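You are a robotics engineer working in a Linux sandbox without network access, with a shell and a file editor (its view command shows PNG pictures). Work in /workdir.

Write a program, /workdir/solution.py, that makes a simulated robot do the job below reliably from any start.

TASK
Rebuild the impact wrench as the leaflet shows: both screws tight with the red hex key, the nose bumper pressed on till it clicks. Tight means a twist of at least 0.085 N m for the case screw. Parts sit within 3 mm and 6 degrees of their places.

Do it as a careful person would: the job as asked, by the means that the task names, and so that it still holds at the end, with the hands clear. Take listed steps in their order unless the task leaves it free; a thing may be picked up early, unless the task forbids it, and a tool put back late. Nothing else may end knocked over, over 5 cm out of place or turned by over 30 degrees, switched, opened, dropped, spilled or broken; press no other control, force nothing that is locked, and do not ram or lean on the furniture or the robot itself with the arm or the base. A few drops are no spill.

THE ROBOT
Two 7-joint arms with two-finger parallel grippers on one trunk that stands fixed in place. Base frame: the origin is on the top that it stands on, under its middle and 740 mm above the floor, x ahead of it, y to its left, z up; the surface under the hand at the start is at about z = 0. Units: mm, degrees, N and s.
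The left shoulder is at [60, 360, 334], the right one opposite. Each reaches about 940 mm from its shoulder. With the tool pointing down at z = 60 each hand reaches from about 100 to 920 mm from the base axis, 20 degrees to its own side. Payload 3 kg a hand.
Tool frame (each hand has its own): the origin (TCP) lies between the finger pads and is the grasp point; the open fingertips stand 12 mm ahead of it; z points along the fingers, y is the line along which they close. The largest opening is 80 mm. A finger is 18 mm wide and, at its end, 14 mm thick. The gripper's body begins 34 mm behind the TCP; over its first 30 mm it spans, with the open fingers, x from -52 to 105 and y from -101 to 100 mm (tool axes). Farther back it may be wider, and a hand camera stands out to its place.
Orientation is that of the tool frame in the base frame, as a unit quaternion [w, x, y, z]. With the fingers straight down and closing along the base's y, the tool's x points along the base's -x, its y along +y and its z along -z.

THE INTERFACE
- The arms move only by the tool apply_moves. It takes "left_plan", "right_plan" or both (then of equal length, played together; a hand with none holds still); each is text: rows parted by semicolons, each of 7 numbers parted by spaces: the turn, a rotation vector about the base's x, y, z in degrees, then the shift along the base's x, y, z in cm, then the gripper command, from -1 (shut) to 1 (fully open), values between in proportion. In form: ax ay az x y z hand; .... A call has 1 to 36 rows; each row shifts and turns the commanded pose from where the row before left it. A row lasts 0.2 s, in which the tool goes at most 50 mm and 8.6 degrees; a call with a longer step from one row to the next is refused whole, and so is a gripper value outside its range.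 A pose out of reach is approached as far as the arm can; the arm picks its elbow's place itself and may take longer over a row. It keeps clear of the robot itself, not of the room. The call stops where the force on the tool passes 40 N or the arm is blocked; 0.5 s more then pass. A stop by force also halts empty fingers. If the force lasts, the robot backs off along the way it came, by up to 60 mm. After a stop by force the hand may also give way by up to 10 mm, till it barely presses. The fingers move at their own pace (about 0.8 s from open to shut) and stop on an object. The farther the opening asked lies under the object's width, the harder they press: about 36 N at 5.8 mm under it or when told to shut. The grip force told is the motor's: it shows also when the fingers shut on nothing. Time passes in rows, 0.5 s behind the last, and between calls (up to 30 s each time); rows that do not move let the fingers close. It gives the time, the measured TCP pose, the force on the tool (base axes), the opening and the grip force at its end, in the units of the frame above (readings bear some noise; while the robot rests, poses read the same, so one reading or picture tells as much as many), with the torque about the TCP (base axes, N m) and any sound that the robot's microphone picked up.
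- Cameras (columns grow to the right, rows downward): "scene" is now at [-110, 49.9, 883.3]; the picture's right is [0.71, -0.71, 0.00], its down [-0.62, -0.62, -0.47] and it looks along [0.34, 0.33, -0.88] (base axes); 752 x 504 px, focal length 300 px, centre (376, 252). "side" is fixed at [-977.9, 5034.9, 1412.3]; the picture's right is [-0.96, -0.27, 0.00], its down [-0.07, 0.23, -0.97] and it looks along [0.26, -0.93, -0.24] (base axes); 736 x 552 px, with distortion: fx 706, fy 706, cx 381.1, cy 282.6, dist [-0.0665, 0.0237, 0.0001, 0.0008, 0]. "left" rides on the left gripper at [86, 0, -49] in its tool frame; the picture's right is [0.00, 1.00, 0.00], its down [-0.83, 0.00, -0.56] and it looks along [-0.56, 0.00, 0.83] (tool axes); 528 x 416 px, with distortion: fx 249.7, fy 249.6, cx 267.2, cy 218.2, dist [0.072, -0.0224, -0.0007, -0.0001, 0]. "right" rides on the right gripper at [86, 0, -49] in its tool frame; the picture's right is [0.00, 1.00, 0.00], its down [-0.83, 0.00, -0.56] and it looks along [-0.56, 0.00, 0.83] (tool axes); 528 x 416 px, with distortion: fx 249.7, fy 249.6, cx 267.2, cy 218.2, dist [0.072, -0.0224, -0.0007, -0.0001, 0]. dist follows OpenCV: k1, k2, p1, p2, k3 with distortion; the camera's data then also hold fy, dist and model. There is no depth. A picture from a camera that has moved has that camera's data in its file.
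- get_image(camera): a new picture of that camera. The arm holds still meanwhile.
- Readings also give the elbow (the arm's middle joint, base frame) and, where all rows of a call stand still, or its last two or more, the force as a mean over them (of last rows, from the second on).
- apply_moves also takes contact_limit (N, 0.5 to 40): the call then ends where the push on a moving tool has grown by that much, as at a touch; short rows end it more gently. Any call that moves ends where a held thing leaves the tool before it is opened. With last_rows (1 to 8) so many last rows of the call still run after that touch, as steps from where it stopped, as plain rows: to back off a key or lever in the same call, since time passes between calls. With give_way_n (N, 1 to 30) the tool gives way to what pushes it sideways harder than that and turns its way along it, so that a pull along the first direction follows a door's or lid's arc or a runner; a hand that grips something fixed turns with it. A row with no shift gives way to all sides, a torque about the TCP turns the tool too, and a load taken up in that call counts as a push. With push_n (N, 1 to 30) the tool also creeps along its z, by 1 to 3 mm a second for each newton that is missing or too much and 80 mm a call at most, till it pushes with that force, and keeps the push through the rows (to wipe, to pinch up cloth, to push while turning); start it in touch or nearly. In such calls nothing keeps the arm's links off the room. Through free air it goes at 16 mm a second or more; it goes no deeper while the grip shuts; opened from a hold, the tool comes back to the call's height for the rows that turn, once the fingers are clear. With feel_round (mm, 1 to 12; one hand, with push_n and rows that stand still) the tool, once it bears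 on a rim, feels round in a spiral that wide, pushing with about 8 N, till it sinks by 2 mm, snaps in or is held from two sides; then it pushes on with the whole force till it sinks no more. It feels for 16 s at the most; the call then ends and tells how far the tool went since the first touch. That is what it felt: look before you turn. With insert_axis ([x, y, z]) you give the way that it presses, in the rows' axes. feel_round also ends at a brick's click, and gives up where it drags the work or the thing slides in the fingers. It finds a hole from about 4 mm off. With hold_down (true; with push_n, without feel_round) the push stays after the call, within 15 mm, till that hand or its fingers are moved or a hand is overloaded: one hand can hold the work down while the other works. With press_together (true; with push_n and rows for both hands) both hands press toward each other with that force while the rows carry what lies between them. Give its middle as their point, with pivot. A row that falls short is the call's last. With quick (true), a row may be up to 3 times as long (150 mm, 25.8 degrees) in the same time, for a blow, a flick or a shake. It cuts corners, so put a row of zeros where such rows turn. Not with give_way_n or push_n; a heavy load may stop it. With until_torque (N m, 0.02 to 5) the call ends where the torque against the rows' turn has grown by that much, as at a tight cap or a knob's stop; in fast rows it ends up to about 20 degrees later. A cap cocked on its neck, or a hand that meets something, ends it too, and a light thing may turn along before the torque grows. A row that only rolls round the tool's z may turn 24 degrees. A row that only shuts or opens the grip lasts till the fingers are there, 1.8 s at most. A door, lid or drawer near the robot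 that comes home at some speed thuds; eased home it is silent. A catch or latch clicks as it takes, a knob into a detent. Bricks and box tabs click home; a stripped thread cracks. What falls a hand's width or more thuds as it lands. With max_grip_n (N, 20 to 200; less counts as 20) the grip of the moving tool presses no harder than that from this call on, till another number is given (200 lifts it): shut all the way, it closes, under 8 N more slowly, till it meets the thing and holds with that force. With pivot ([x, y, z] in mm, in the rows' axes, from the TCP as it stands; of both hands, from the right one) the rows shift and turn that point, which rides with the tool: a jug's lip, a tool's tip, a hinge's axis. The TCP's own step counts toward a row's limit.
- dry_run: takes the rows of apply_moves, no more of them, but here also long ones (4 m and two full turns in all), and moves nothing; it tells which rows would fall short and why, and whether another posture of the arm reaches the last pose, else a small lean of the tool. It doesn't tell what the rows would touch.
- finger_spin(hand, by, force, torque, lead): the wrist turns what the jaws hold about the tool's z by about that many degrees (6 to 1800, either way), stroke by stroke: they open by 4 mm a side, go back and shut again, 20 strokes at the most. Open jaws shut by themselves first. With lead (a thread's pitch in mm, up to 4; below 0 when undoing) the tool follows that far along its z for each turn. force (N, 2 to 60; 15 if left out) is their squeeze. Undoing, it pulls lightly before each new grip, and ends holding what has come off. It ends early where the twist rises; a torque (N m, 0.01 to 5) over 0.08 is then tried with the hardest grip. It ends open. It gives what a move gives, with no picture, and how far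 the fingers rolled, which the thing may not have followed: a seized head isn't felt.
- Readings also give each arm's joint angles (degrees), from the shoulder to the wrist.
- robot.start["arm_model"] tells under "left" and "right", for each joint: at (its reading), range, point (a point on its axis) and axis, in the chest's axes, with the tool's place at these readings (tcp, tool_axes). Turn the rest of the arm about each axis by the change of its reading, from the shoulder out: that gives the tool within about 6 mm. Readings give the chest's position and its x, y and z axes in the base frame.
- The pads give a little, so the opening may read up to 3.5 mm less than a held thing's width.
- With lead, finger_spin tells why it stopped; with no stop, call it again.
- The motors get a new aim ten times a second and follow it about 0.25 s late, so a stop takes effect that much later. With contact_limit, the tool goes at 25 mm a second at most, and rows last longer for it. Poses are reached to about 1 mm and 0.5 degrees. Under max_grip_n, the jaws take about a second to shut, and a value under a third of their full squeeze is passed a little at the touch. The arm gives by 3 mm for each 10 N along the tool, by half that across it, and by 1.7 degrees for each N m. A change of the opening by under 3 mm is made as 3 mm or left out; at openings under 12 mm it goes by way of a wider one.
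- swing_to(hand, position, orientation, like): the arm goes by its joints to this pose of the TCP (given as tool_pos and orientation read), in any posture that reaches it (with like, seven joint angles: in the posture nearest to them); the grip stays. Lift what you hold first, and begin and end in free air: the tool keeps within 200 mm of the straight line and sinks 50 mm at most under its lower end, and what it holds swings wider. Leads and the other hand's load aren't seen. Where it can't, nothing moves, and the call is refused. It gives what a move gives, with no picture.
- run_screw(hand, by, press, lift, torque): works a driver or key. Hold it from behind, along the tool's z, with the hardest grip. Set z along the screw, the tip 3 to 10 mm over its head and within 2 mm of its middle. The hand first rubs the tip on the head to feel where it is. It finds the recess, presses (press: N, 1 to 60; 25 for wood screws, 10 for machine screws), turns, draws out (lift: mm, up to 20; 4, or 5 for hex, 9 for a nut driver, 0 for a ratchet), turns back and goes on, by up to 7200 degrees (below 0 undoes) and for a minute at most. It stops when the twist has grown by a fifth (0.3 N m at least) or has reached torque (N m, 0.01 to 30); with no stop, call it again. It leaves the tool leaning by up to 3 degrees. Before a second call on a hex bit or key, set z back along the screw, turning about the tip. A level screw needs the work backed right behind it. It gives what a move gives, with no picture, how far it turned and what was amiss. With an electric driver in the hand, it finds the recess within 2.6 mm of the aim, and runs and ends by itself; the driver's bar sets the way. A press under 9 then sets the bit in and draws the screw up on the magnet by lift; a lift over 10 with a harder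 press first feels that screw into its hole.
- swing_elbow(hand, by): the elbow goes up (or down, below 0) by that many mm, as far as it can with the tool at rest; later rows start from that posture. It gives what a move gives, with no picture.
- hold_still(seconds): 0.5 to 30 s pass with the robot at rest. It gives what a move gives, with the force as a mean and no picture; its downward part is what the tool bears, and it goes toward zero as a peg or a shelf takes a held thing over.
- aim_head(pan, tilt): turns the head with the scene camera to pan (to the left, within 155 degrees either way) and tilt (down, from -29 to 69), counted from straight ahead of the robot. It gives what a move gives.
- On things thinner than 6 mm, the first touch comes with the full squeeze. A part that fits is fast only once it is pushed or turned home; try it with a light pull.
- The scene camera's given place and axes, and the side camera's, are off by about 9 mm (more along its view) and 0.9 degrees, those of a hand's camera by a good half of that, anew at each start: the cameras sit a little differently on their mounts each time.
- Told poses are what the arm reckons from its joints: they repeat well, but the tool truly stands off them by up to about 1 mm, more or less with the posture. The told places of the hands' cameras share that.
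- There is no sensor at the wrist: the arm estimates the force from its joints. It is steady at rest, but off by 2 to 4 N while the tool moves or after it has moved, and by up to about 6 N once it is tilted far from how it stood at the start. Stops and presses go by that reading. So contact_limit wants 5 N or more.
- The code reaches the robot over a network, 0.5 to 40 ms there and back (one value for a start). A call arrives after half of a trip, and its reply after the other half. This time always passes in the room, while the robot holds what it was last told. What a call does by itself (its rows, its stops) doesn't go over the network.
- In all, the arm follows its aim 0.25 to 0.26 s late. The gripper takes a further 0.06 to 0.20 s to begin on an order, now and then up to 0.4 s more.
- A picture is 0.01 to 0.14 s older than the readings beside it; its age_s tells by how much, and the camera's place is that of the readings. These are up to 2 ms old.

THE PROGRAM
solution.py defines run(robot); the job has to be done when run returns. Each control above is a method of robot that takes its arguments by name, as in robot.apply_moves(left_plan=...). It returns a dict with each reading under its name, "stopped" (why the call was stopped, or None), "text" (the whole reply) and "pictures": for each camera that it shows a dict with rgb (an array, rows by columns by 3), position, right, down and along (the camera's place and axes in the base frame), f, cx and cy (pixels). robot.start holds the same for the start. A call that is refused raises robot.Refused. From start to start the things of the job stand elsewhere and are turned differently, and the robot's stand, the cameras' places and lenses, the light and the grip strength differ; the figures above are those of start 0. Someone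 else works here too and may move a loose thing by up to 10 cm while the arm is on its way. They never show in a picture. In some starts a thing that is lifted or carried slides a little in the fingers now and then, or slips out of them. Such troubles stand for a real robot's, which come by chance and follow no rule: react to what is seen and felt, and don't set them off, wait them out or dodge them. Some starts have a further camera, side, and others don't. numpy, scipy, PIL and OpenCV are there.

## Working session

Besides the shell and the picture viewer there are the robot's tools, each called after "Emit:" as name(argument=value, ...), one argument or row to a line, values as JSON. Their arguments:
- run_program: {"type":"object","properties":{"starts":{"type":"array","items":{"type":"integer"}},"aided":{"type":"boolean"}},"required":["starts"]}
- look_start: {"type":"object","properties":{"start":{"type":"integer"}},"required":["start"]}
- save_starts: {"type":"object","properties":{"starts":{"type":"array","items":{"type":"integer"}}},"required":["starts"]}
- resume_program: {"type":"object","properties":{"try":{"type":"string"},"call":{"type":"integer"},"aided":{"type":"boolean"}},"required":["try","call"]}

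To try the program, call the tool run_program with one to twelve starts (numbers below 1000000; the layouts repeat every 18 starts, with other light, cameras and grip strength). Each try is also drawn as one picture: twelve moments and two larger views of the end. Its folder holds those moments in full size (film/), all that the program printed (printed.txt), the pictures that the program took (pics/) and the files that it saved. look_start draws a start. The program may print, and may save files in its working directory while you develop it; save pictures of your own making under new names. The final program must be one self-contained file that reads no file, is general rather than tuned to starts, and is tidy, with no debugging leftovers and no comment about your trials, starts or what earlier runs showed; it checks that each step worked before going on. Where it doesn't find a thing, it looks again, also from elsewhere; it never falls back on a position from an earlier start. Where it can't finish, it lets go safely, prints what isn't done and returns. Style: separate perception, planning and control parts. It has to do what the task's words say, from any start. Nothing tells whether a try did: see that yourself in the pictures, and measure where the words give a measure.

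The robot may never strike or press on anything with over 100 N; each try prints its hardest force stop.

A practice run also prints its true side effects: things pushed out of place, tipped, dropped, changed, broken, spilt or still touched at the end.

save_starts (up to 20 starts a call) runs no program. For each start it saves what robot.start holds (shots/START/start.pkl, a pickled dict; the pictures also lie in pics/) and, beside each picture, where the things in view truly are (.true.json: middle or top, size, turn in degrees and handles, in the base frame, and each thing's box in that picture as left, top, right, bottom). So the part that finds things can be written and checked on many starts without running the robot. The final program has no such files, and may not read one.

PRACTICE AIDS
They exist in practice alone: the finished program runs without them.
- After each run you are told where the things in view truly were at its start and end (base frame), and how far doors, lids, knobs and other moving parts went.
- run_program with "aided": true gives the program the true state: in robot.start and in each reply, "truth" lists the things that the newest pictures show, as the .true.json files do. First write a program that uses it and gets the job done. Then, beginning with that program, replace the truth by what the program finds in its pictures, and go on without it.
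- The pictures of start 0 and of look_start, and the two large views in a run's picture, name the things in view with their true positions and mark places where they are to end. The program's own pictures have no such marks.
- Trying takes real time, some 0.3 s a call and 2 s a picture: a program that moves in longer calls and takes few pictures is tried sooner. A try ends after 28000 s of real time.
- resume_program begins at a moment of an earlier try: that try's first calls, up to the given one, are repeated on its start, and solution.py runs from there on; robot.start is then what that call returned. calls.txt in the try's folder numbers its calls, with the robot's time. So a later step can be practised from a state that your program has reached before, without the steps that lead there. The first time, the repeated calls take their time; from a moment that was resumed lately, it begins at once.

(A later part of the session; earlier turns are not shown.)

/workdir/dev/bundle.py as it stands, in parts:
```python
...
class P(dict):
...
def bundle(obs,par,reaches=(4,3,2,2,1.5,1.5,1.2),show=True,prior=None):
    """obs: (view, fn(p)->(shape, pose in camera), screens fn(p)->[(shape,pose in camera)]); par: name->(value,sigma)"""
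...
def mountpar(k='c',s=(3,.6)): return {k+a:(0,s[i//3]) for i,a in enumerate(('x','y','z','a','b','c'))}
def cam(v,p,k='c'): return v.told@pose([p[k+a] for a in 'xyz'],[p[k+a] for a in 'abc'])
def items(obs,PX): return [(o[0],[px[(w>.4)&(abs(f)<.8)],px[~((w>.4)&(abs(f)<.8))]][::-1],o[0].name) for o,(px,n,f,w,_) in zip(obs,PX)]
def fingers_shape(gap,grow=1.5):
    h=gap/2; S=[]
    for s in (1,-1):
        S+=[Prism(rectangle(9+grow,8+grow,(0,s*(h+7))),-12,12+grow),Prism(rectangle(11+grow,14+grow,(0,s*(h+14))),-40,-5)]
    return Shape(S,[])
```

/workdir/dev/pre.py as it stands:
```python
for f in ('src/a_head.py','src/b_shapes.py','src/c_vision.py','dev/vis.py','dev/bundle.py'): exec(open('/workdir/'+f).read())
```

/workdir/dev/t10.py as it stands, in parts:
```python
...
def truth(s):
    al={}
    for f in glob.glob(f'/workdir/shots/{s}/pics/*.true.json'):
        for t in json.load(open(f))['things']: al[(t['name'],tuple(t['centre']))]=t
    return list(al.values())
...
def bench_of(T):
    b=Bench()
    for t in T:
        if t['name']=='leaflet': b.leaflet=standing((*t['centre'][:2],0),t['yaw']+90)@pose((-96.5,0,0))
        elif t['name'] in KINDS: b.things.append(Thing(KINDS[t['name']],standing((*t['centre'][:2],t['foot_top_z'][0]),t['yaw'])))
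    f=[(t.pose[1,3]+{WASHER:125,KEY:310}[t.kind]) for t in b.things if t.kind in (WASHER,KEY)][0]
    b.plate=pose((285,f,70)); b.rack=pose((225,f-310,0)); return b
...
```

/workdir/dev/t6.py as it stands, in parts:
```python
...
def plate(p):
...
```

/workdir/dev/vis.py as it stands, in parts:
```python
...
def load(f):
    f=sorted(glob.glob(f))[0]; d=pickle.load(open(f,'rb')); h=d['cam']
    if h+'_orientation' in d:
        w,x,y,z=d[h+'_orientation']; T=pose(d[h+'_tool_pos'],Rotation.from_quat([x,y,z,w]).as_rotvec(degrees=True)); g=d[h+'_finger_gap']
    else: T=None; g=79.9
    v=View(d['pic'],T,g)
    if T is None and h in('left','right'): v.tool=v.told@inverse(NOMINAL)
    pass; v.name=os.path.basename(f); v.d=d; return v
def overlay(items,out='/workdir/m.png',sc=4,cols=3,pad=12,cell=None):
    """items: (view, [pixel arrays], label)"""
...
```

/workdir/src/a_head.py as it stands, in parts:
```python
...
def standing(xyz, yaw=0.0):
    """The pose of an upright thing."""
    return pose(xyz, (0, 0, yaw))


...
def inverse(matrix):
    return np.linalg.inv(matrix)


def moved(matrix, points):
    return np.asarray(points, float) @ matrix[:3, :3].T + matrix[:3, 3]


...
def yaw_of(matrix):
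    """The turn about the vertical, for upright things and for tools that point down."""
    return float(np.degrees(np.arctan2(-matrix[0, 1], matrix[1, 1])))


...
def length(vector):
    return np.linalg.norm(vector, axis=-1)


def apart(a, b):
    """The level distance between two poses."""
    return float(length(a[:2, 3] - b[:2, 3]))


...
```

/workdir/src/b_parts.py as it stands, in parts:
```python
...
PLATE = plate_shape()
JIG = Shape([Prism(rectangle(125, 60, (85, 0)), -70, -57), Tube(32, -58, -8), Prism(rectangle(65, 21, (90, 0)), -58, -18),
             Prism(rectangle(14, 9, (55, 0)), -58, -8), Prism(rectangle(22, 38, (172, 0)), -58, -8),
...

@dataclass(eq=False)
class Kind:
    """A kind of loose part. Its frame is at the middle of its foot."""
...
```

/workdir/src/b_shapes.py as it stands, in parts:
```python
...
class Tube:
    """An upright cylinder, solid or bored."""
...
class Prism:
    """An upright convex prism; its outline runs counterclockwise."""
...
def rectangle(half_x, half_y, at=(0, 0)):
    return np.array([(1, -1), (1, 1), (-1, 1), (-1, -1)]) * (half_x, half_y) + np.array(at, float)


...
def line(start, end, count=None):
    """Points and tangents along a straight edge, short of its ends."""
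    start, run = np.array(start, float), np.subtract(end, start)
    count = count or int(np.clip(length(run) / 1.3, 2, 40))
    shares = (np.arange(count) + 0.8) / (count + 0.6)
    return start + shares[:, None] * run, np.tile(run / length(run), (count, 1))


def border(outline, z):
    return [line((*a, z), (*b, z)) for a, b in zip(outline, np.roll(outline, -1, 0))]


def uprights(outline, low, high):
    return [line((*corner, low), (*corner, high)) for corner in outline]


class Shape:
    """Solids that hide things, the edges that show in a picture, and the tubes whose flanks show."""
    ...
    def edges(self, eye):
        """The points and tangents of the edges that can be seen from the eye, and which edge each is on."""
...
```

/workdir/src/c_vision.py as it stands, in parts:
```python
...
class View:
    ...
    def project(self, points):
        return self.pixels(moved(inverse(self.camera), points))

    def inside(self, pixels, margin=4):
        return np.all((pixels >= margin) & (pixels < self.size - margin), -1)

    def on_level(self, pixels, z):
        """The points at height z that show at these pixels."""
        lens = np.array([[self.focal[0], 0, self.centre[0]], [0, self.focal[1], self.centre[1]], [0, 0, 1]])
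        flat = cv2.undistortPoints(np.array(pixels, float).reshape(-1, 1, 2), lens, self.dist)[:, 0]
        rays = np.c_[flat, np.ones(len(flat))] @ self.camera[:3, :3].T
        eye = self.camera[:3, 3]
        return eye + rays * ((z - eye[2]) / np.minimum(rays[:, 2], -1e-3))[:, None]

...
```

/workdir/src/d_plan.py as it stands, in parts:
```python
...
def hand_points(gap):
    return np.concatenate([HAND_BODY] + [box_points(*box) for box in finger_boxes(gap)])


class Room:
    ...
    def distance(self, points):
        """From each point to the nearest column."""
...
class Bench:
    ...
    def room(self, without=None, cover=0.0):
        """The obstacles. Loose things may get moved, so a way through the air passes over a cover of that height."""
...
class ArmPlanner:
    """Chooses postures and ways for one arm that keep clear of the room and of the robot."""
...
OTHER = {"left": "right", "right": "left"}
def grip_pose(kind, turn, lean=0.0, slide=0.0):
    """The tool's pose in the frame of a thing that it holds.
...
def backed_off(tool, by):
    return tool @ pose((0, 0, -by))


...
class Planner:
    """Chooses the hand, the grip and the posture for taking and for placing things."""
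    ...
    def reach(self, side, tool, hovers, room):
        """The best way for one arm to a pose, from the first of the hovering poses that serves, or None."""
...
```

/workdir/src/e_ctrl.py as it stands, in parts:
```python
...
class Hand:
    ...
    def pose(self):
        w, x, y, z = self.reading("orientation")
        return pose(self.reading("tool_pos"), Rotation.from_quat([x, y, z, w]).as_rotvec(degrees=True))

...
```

View /workdir/m.png

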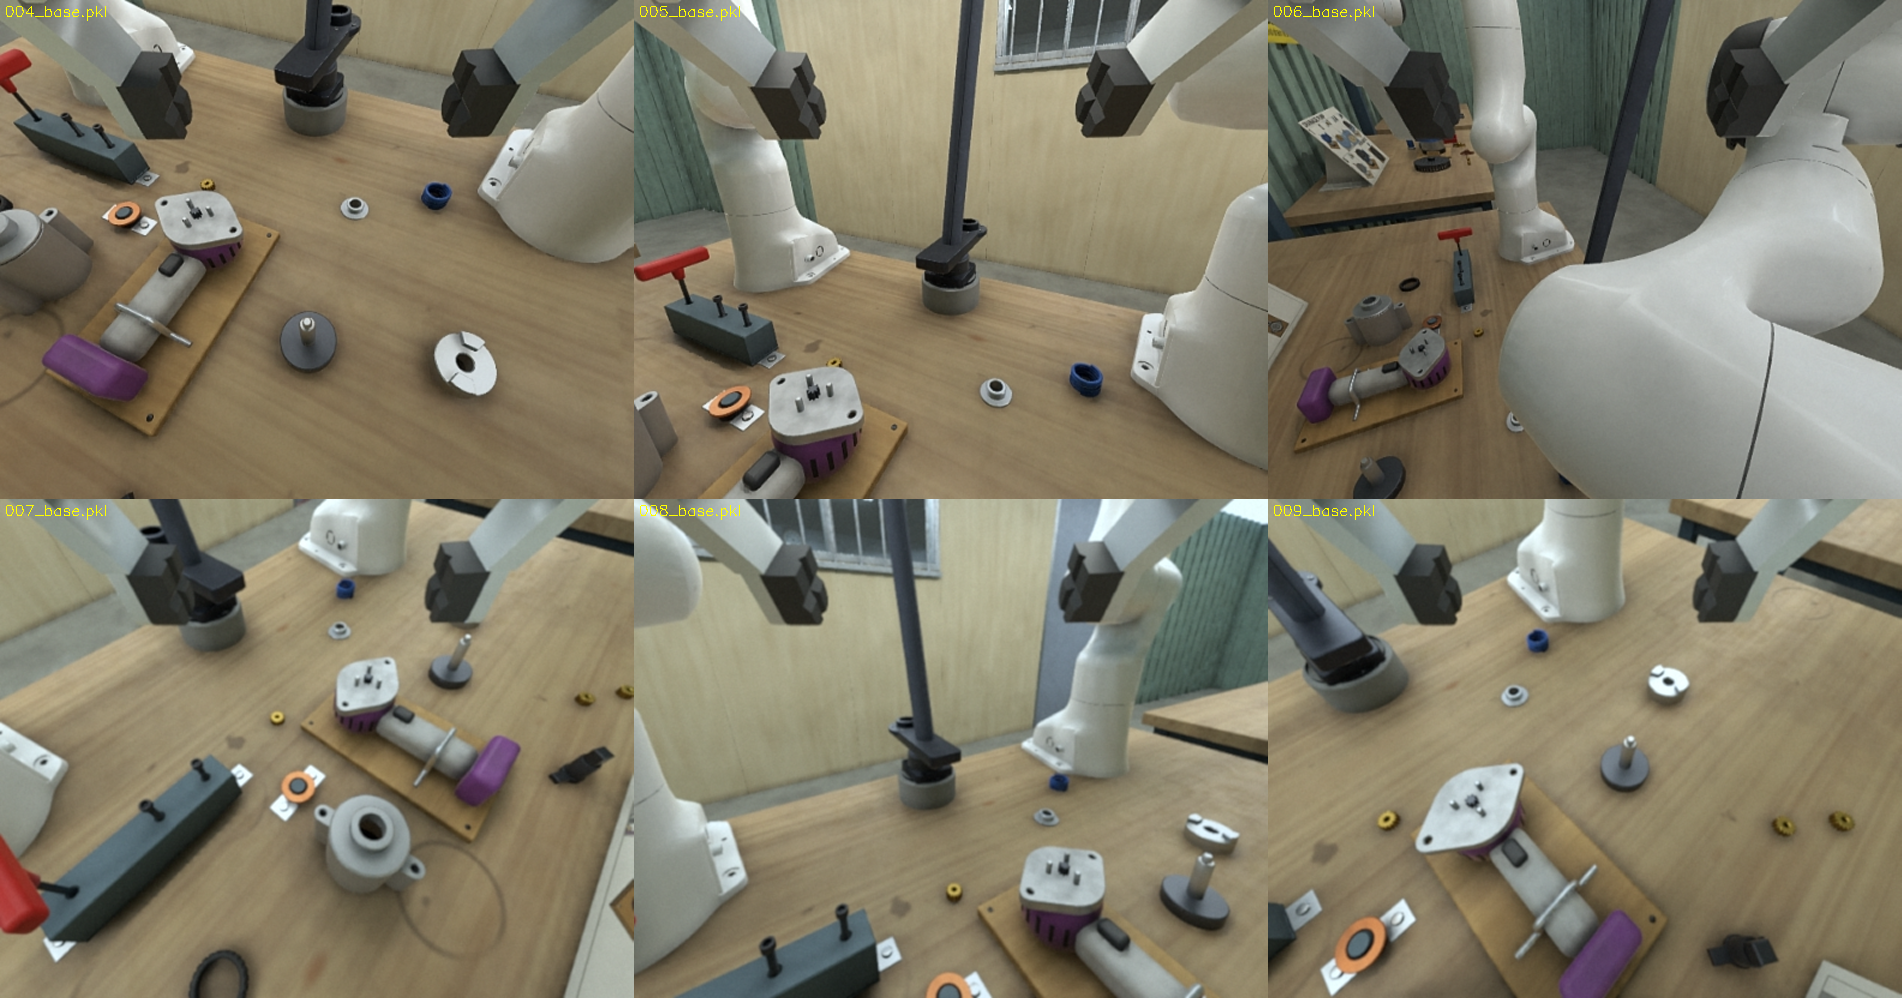

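View /workdir/m1.png

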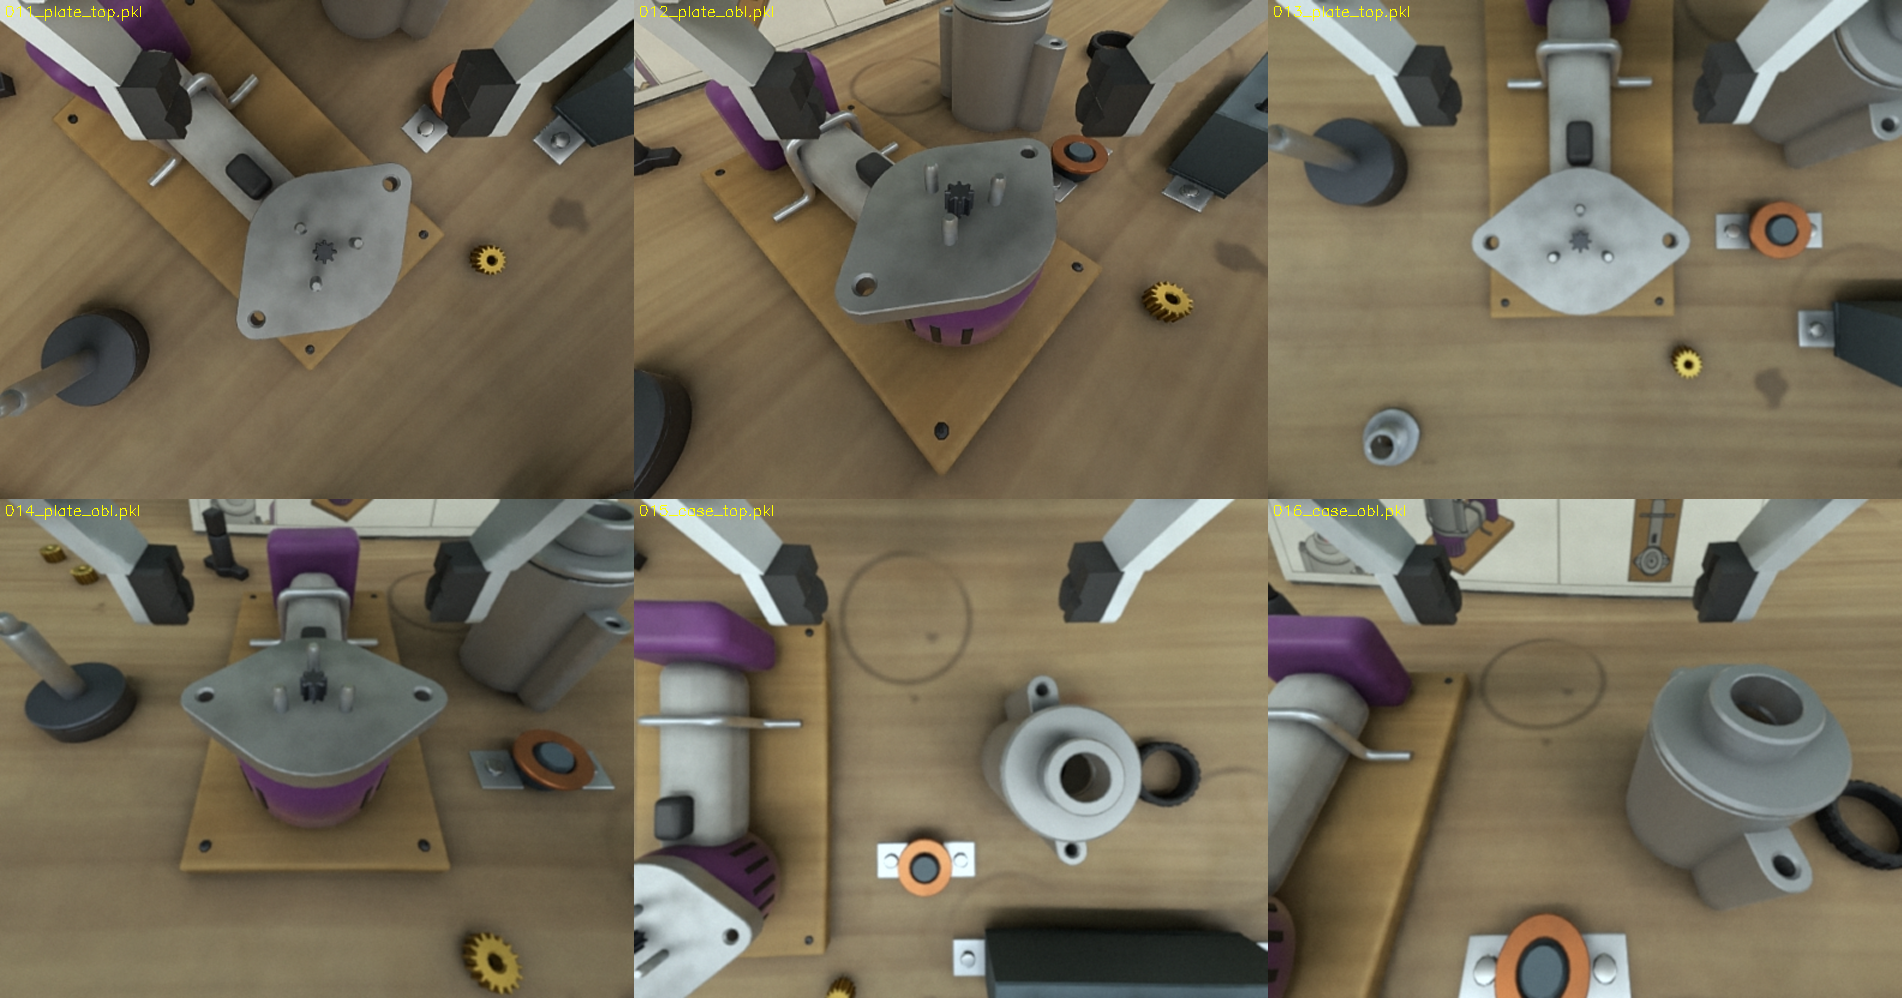

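```bash
cd /workdir && cat > dev/t12.py <<'EOF'
exec(open('/workdir/dev/pre.py').read()); exec(open('/workdir/src/b_parts.py').read())
V=[load('runs/004_start2/%03d*'%i) for i in (11,12,13,14,15,16)]+[load('runs/009_start2/%03d*'%i) for i in (4,5,6,7,8,9)]
print([v.d['cam'] for v in V])
def scr(v): return lambda p:[(fingers_shape(v.gap),inverse(cam(v,p,v.d['cam'][0]))@v.tool)]
par=dict(x=(285,.3),y=(0,.3),z=(70,.3),**mountpar('l'),**mountpar('r'))
par.update(lx=(1.4,3),ly=(3.1,3),lz=(4.4,3),la=(.46,.6),lc=(.5,.6))
obs=[(v,lambda p,v=v:(PLATE,inverse(cam(v,p,v.d['cam'][0]))@standing((p.x,p.y,p.z),0)),scr(v)) for v in V]
p,PX=bundle(obs,par,reaches=(10,8,6,4,3,2,1.5))
for v in V: v.camera=cam(v,p,v.d['cam'][0])
pickle.dump(dict(p),open('dev/cal2.pkl','wb'))
def tri(*a):
    A=[];B=[]
    for i,(x,y) in a:
        v=V[i]; px=np.array([527-x/1.2,415-y/1.2]); e=v.camera[:3,3]; d=v.on_level([px],e[2]-100)[0]-e; d/=length(d); M=np.eye(3)-np.outer(d,d); A.append(M);B.append(M@e)
    A=np.concatenate(A);B=np.concatenate(B); X=np.linalg.lstsq(A,B,rcond=None)[0]; return X,length(A@X-B).round(1)
W,H=634,499
print('board near-left',tri((0,(311,369)),(1,(941-W,474)),(2,(1491-2*W,317)),(3,(180,868-H))))
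print('board near-right',tri((0,(443,234)),(1,(1101-W,266)),(2,(1673-2*W,316)),(3,(449,868-H))))
print('board far-left',tri((0,(53,118)),(1,(703-W,176)),(6,(152,434))))
print('board far-right',tri((4,(828-W,620-H)),(5,(1468-2*W,674-H)),(9,(470,840-H))))
print('washer flange',tri((2,(1717-2*W,215)),(3,(471,752-H)),(4,(877-W,843-H))),tri((2,(1822-2*W,248)),(4,(975-W,876-H))))
print('rack foot',tri((2,(1799-2*W,311)),(4,(954-W,940-H))),tri((2,(1799-2*W,346)),(4,(954-W,975-H))))
print('rack top',tri((6,(120,159)),(7,(754-W,342))), tri((6,(16,117)),(7,(665-W,307))))
EOF
python3 dev/t12.py
```

```text
['left', 'left', 'right', 'right', 'right', 'right', 'left', 'left', 'left', 'right', 'right', 'right']
x=284.27(0.11)  y=0.22(0.09)  z=70.45(0.11)  lx=0.87(0.16)  ly=1.99(0.17)  lz=3.53(0.14)  la=0.18(0.04)  lb=0.07(0.04)  lc=0.63(0.05)  rx=-0.20(0.23)  ry=-3.49(0.23)  rz=-4.74(0.14)  ra=0.08(0.05)  rb=-0.10(0.06)  rc=0.43(0.04)
match [0.79, 0.82, 0.79, 0.7, 0.9, nan, 0.92, 0.87, 0.89, 0.88, 0.89, 0.86] rms 0.29
board near-left (array([234.99,  58.81,  12.24]), np.float64(1.1))
board near-right (array([235.07, -58.58,  12.67]), np.float64(1.5))
board far-left (array([453.77,  58.78,   9.77]), np.float64(1.4))
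board far-right (array([451.94, -61.25,  10.76]), np.float64(1.9))
washer flange (array([299.78, -92.04,   2.37]), np.float64(0.9)) (array([ 276.75, -159.62,    1.62]), np.float64(0.2))
rack foot (array([ 234.76, -144.43,    2.01]), np.float64(0.7)) (array([ 211.51, -144.25,    1.38]), np.float64(0.6))
rack top (array([ 169.3 , -292.55,  -60.12]), np.float64(3.0)) (array([ 143.48, -619.85,  -92.5 ]), np.float64(4.4))<string>:43: RuntimeWarning: Mean of empty slice.
numpy/_core/_methods.py:144: RuntimeWarning: invalid value encountered in scalar divide
  ret = ret.dtype.type(ret / rcount)
```

```bash
cd /workdir && cat > dev/t13.py <<'EOF'
exec(open('/workdir/dev/pre.py').read()); exec(open('/workdir/src/b_parts.py').read())
V=[load('runs/004_start2/%03d*'%i) for i in (11,12,13,14,15,16)]+[load('runs/009_start2/%03d*'%i) for i in (4,5,6,7,8,9)]
p=P(pickle.load(open('dev/cal2.pkl','rb')))
for v in V: v.camera=cam(v,p,v.d['cam'][0])
def box(x0,x1,y0,y1,z0,z1):
    o=rectangle((x1-x0)/2,(y1-y0)/2,((x0+x1)/2,(y0+y1)/2)); return Shape([Prism(o,z0,z1)],border(o,z1)+border(o,z0)+uprights(o,z0,z1))
B=[box(235,453,-59,59,0,12),box(207,243,-338,-166,0,44),box(425,455,-34,34,12,62),box(310,425,-18,18,12,50),box(277,301,-159,-92,0,2),box(385,392,-44,44,12,54)]
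it=[]
for v in [V[i] for i in (1,2,4,6,7,9,10,11,8)]:
    px=[]
    for S in B:
        q=v.project(S.edges(v.camera[:3,3])[0]); px.append(q[v.inside(q)])
    it.append((v,px+[np.array([[0,0],[527,415.]])],v.name))
overlay(it,sc=1.25,cols=3,pad=0)
EOF
python3 dev/t13.py
```

```text
(no output)
```

View /workdir/m.png

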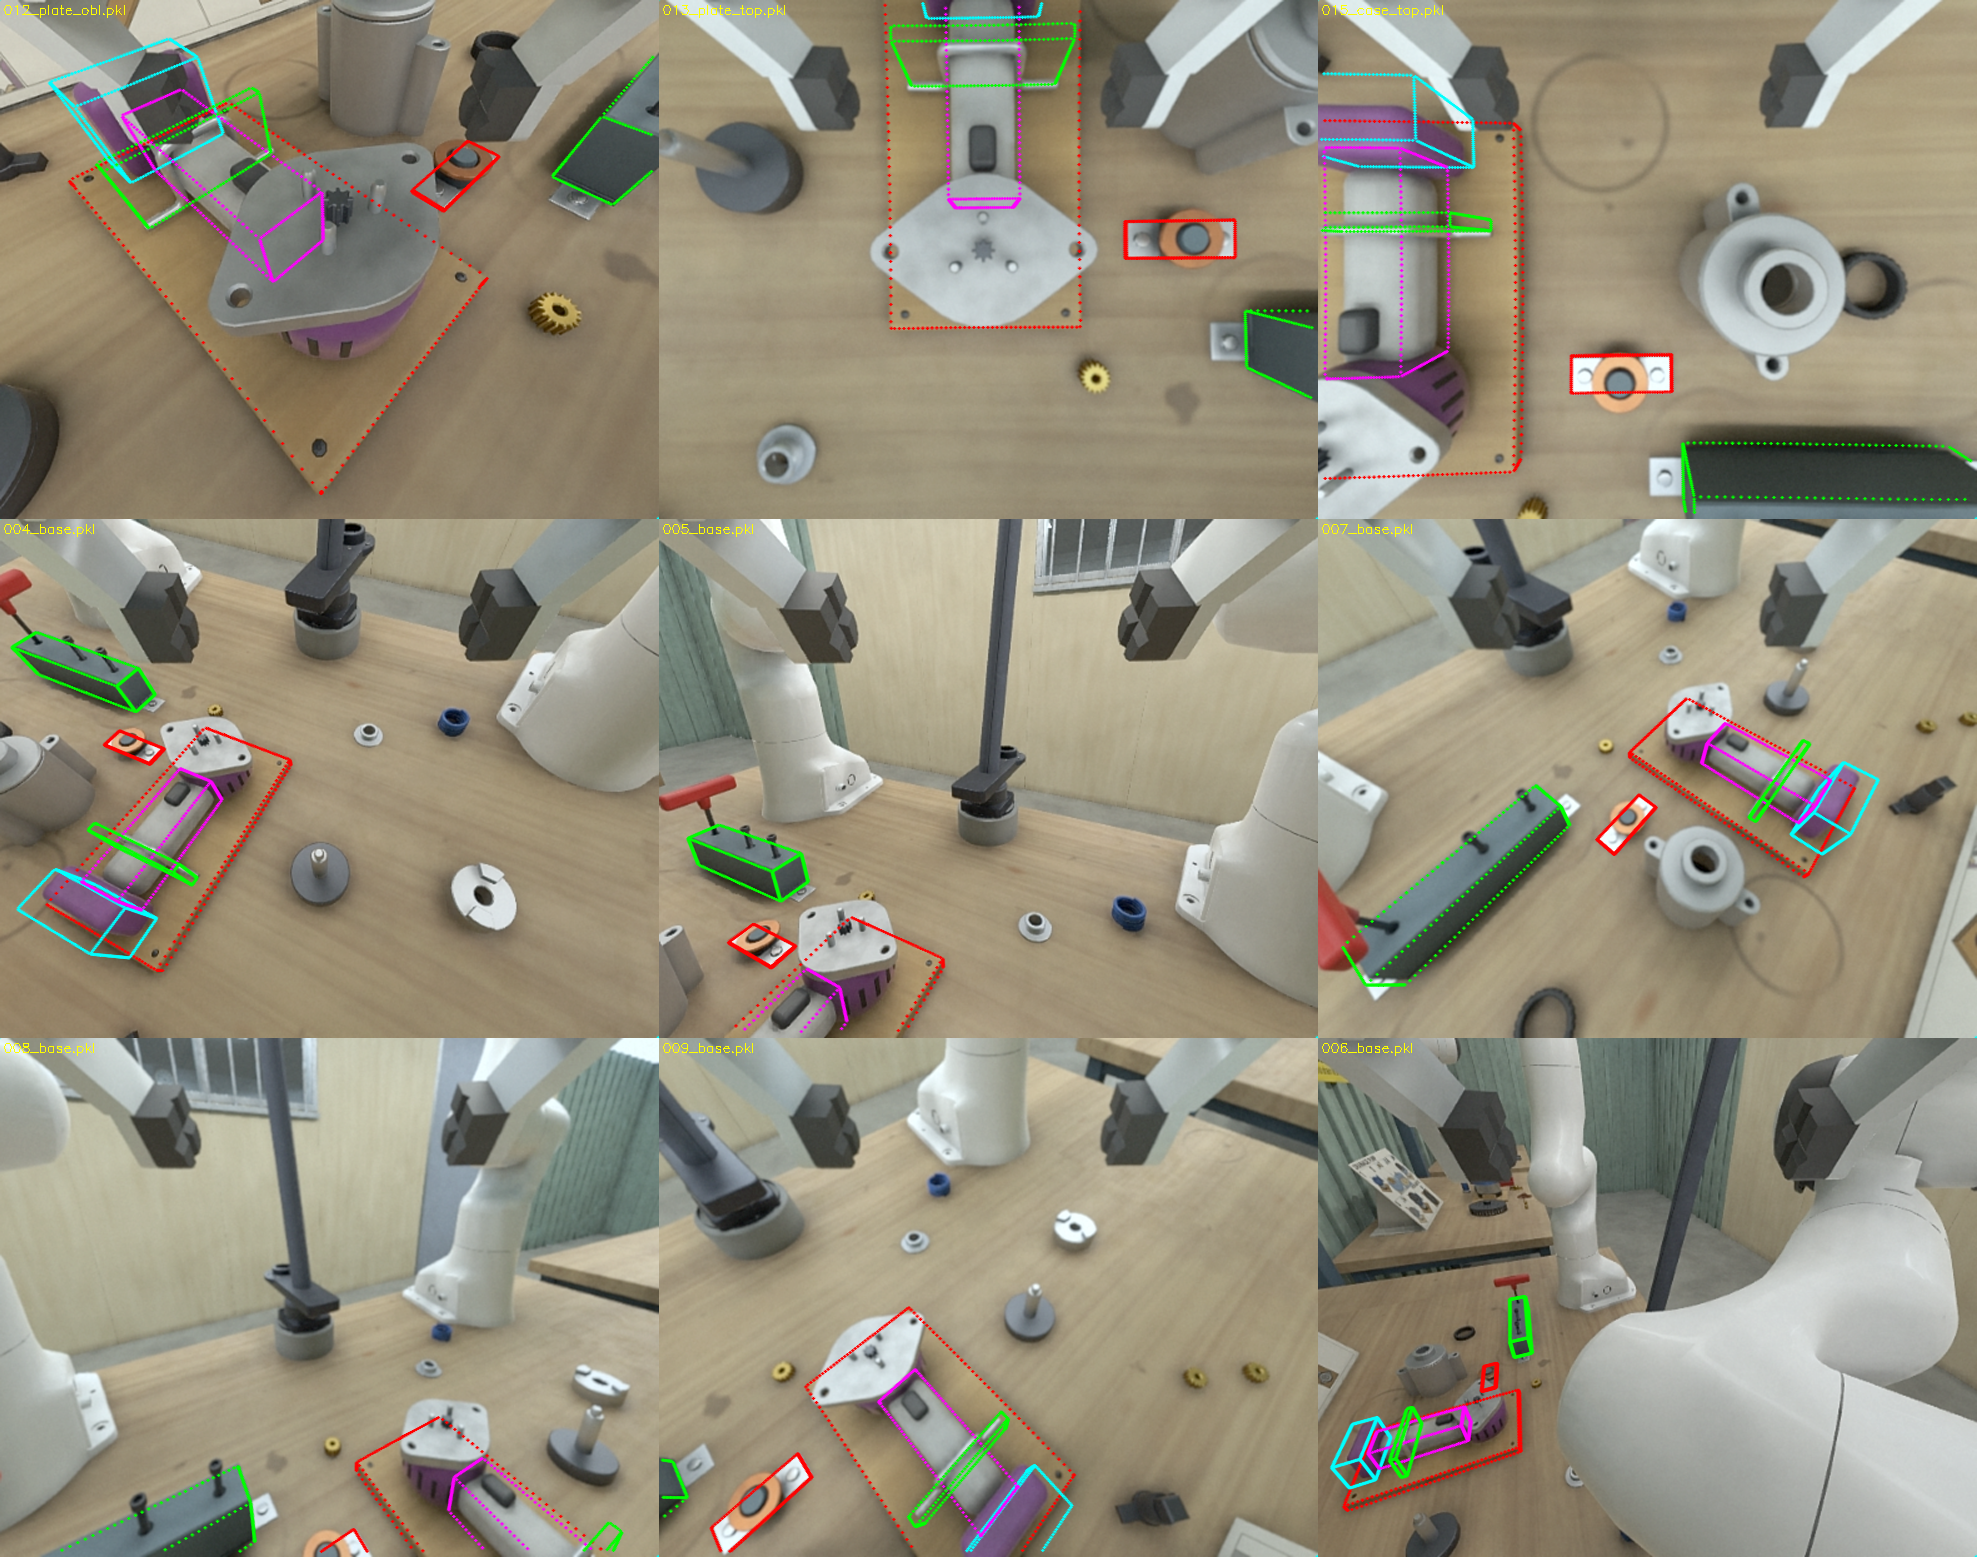

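```bash
cd /workdir && cat > dev/t14.py <<'EOF'
exec(open('/workdir/dev/pre.py').read()); exec(open('/workdir/src/b_parts.py').read())
V=[load('runs/004_start2/%03d*'%i) for i in (11,12,13,14,15,16,17,18)]+[load('runs/009_start2/%03d*'%i) for i in (4,5,6,7,8,9)]
c=P(pickle.load(open('dev/cal2.pkl','rb')))
for v in V: v.camera=cam(v,c,v.d['cam'][0])
def box(x0,x1,y0,y1,z0,z1,n=30):
    o=rectangle((x1-x0)/2,(y1-y0)/2,((x0+x1)/2,(y0+y1)/2)); L=lambda z:[line((*a,z),(*b,z),count=n) for a,b in zip(o,np.roll(o,-1,0))]
    return Shape([Prism(o,z0,z1)],L(z1)+L(z0)+[line((*k,z0),(*k,z1),count=10) for k in o])
def scr(v): return lambda p:[(fingers_shape(v.gap),inverse(v.camera)@v.tool),(PLATE,inverse(v.camera)@pose((285,0,70)))]
par=dict(b0=(235,2),b1=(453,2),by=(59,2),bz=(12,2),r0=(207,2),r1=(243,2),ra=(-336,2),rb=(-166,2),rz=(44,2),t0=(420,3),t1=(447,3),ty=(34,2),tz=(58,3),
 oy=(0,.3))
F=[lambda p:box(p.b0,p.b1,-p.by,p.by,0,p.bz),lambda p:box(p.r0,p.r1,p.ra,p.rb,0,p.rz),lambda p:box(p.t0,p.t1,-p.ty,p.ty,13,p.tz)]
obs=[(v,lambda p,v=v,f=f:(f(p),inverse(v.camera)),scr(v)) for v in V for f in F]
p,PX=bundle(obs,par,reaches=(6,5,4,3,2,2))
it=items(obs,PX); it=[(V[i],sum([it[3*i+k][1] for k in range(3)],[]),V[i].name) for i in (1,3,4,8,11,13)]
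it=[(v,[np.concatenate(a[::2]),np.concatenate(a[1::2])],n) for v,a,n in it]
overlay(it,sc=1.25,cols=3,pad=30)
EOF
python3 dev/t14.py 2>&1 | grep -v -i -e warn -e 'ret ='
```

```text
b0=234.49(0.07)  b1=453.81(0.15)  by=59.71(0.06)  bz=11.07(0.14)  r0=206.29(0.17)  r1=241.91(0.12)  ra=-334.66(0.22)  rb=-165.37(0.10)  rz=45.94(0.17)  t0=417.44(0.11)  t1=442.54(0.14)  ty=29.23(0.08)  tz=61.38(0.11)  oy=0.00(0.30)
match [0.75, 0.45, 0.45, 0.59, 0.47, 0.32, 0.65, 0.38, 0.17, 0.42, nan, 0.48, 0.49, 0.61, 0.21, 0.38, nan, 0.2, nan, 0.19, nan, nan, nan, nan, 0.73, 0.67, 0.46, 0.77, 0.71, nan, 0.57, 0.78, 0.39, 0.65, 0.63, 0.44, 0.66, 0.71, nan, 0.52, 0.61, 0.43] rms 0.55
```

View /workdir/m.png

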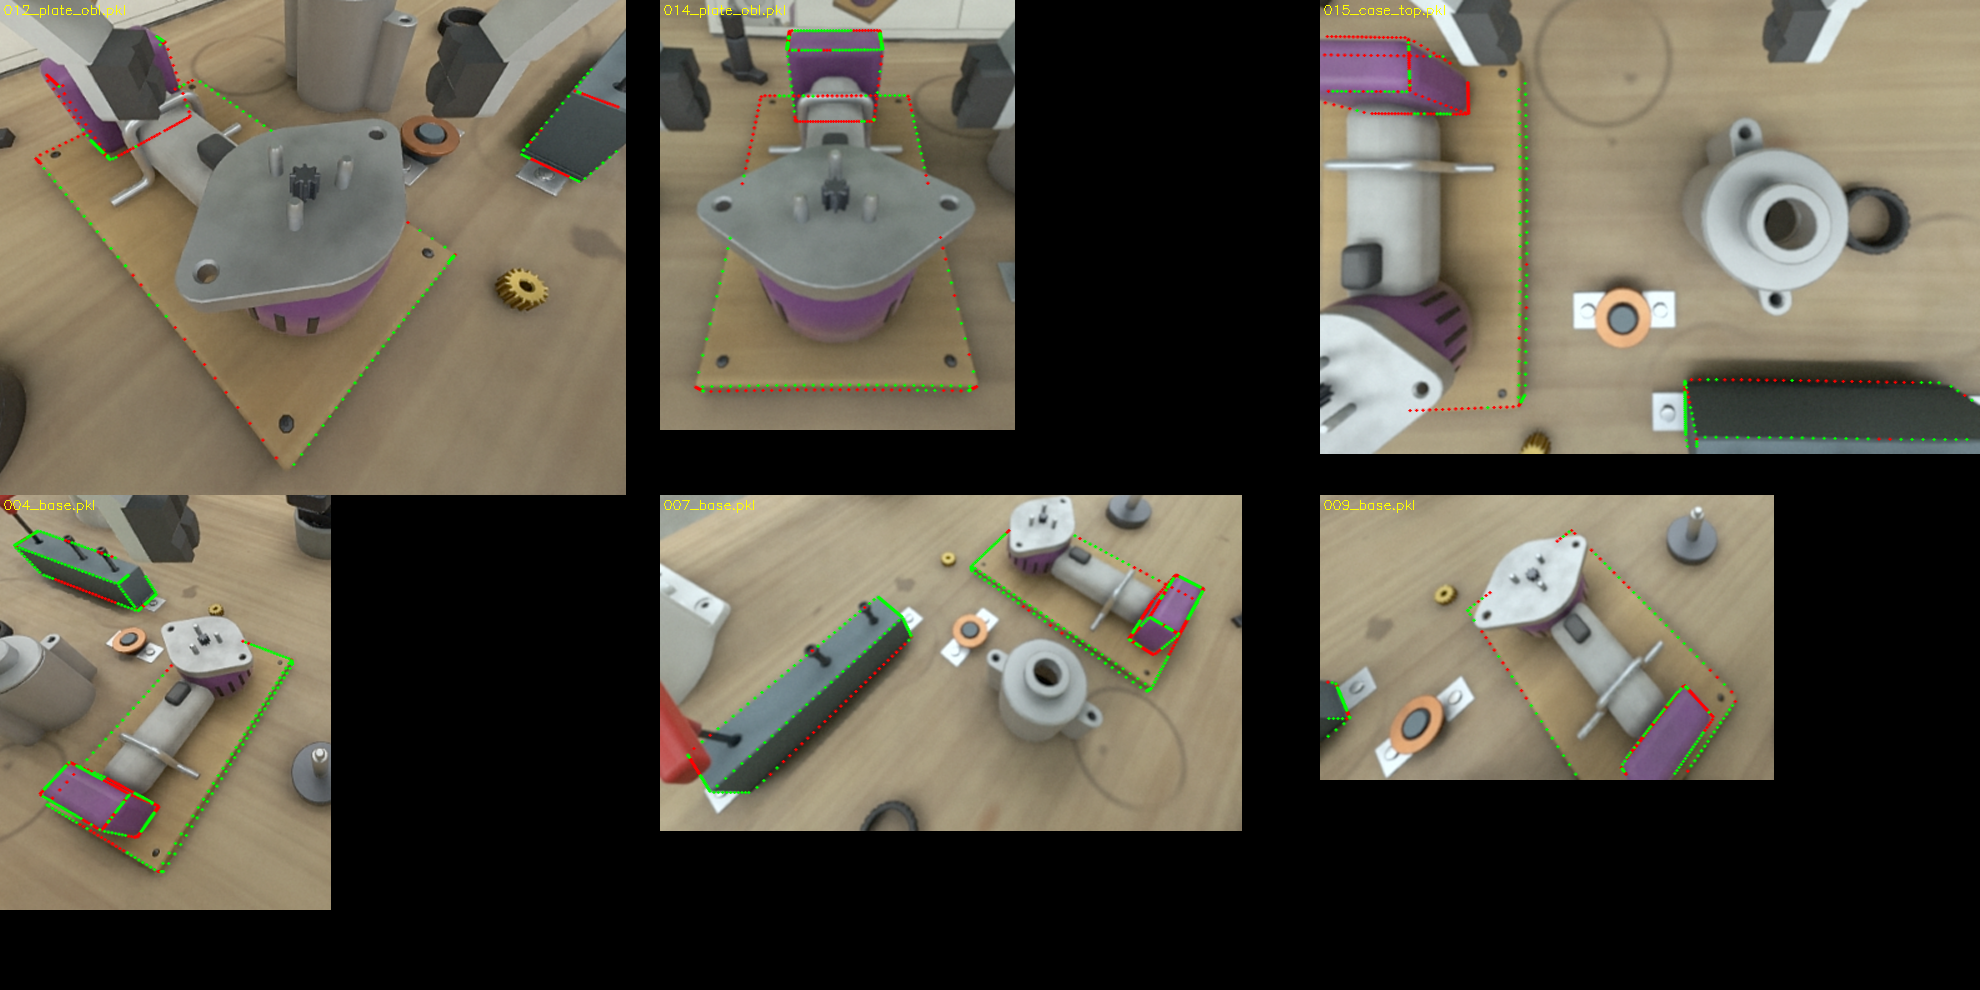

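```bash
cd /workdir && python3 - <<'EOF'
s=open('src/b_parts.py').read()
a=s.index('JIG = Shape(');b=s.index('@dataclass(eq=False)\nclass Kind')
s=s[:a]+'''JIG = Shape([Prism(rectangle(110, 60, (60, 0)), -70, -58), Tube(32, -58, -8), Prism(rectangle(56, 18, (78, 0)), -58, -21),
             Prism(rectangle(13, 8, (55, 0)), -58, -13), Prism(rectangle(13, 30, (145.5, 0)), -58, -8),
             Prism(rectangle(3, 23, (103, 0)), -58, -16), Prism(rectangle(3, 45, (103, 0)), -58, -52)], [])
RACK = Shape([Prism(rectangle(18, 85, (0, 60)), 0, 46), Prism(rectangle(12, 107, (0, 60)), 0, 6)], [])


'''+s[b:]
open('src/b_parts.py','w').write(s)
EOF
python3 dev/t10.py 8 9 12 15 2 5
```

```text
8 31 gear r46 | gear NONE [495. 120.] | gear l36 | spindle r10 | seat l86 | spring r16 LEAN 12 | hammer r41 | anvil r30 | washer r44 | case r29 | screw l35 | screw l42 | key l7 | bumper r34
9 24 gear l33 | spindle NONE [ 149. -251.] | seat r39 | spring r72 | hammer r20 | anvil r25 LEAN 27 | washer l63 | case l26 | screw l29 | screw l86 | key r105 | bumper r36
12 18 gear NONE [371. -75.] | gear r47 | gear l32 | spindle l18 | seat r31 | spring r41 | hammer r20 | anvil r28 | washer l45 | case l25 | screw l28 | screw l48 | key l16 | bumper r76
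15 24 gear r35 | gear l32 LEAN 12 | gear r38 | spindle l19 | seat l31 | spring r29 | hammer l18 | anvil l26 | washer l99 | case l30 | screw l29 | key r105 | bumper l51
2 21 gear l33 | gear r54 | gear l33 | spindle r11 | seat r37 | spring r10 LEAN 12 | hammer r20 | anvil l50 | washer l74 LEAN 15 | case l25 | screw l28 | screw l48 | key l16 | bumper l38
5 16 gear l49 LEAN 20 | gear l33 | gear l34 | spindle l10 | seat l36 | spring r36 | hammer r21 | anvil l26 | washer l99 | case r28 | screw l29 | screw l87 | key r105 | bumper l30 LEAN 20
```

```bash
cd /workdir && cat > dev/t15.py <<'EOF'
__name__='x'; exec(open('/workdir/dev/t10.py').read())
for s,xy in ((8,(495,120)),(9,(149,-251)),(12,(371,-75)),(15,(527,-54))):
    d=pickle.load(open('/workdir/shots/%d/start.pkl'%s,'rb')); b=bench_of(truth(s)); P=Planner({h:H(d,h) for h in OTHER},b)
    th=min(b.things,key=lambda t:length(t.pose[:2,3]-xy)); k=th.kind; room=b.room(without=th)
    print(s,k.name,xy,'plate',b.plate[:3,3],'leaflet',b.leaflet[:2,3],yaw_of(b.leaflet),[(t.kind.name.split()[-1],t.pose[:2,3]) for t in b.things if t is not th and apart(t.pose,th.pose)<170])
    for lean in (-45,-35,-25,-15,0,12,20,28):
        row=[]
        for turn in range(0,360,10):
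            tool=standing(th.pose[:3,3])@grip_pose(k,turn,lean,0)
            pts=np.array([moved(t,hand_points(k.opening)) for t in (tool,backed_off(tool,35))])
            c=min(room.distance(pts).min(),ArmPlanner.PEDESTALS.distance(pts).min()-8)
            if c>2 and pts[...,2].min()>.5:
                ok=''.join(h[0] for h in OTHER if P.reach(h,tool,[backed_off(tool,40)],room))
                row.append('%d:%.0f%s'%(turn,c,ok))
        print('  lean',lean,' '.join(row))
EOF
python3 dev/t15.py
```

```text
8 planet gear (495, 120) plate [285. 100.  70.] leaflet [557.  -9.] -8.0 [('hammer', array([379.,  12.]))]
  lean -45 
  lean -35 
  lean -25 0:7lr 10:6lr 20:2lr 330:5lr 340:6lr 350:8lr
  lean -15 0:3lr 10:3lr 20:3lr 30:3lr 330:3lr 340:3lr 350:3lr
  lean 0 
  lean 12 
  lean 20 
  lean 28 
9 ring gear spindle (149, -251) plate [ 285. -100.   70.] leaflet [567. -73.] -5.0 [('washer', array([ 290., -225.])), ('case', array([ 166., -116.])), ('screw', array([ 225., -285.])), ('screw', array([ 225., -335.]))]
  lean -45 50:2lr 60:3lr
  lean -35 
  lean -25 
  lean -15 
  lean 0 
  lean 12 
  lean 20 210:4lr 240:4lr
  lean 28 210:2l 230:3lr 240:4l
12 planet gear (371, -75) plate [285.   0.  70.] leaflet [561.   1.] -5.0 [('gear', array([ 350., -134.])), ('washer', array([ 290., -125.])), ('case', array([ 468., -111.]))]
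  lean -45 
  lean -35 
  lean -25 
  lean -15 
  lean 0 
  lean 12 
  lean 20 
  lean 28 
15 planet gear (527, -54) plate [ 285. -100.   70.] leaflet [ 564. -168.] -0.0 [('anvil', array([447.,  50.]))]
  lean -45 
  lean -35 170:3lr
  lean -25 170:2lr
  lean -15 
  lean 0 
  lean 12 340:5lr 350:10lr
  lean 20 340:6lr 350:4lr
  lean 28 
```

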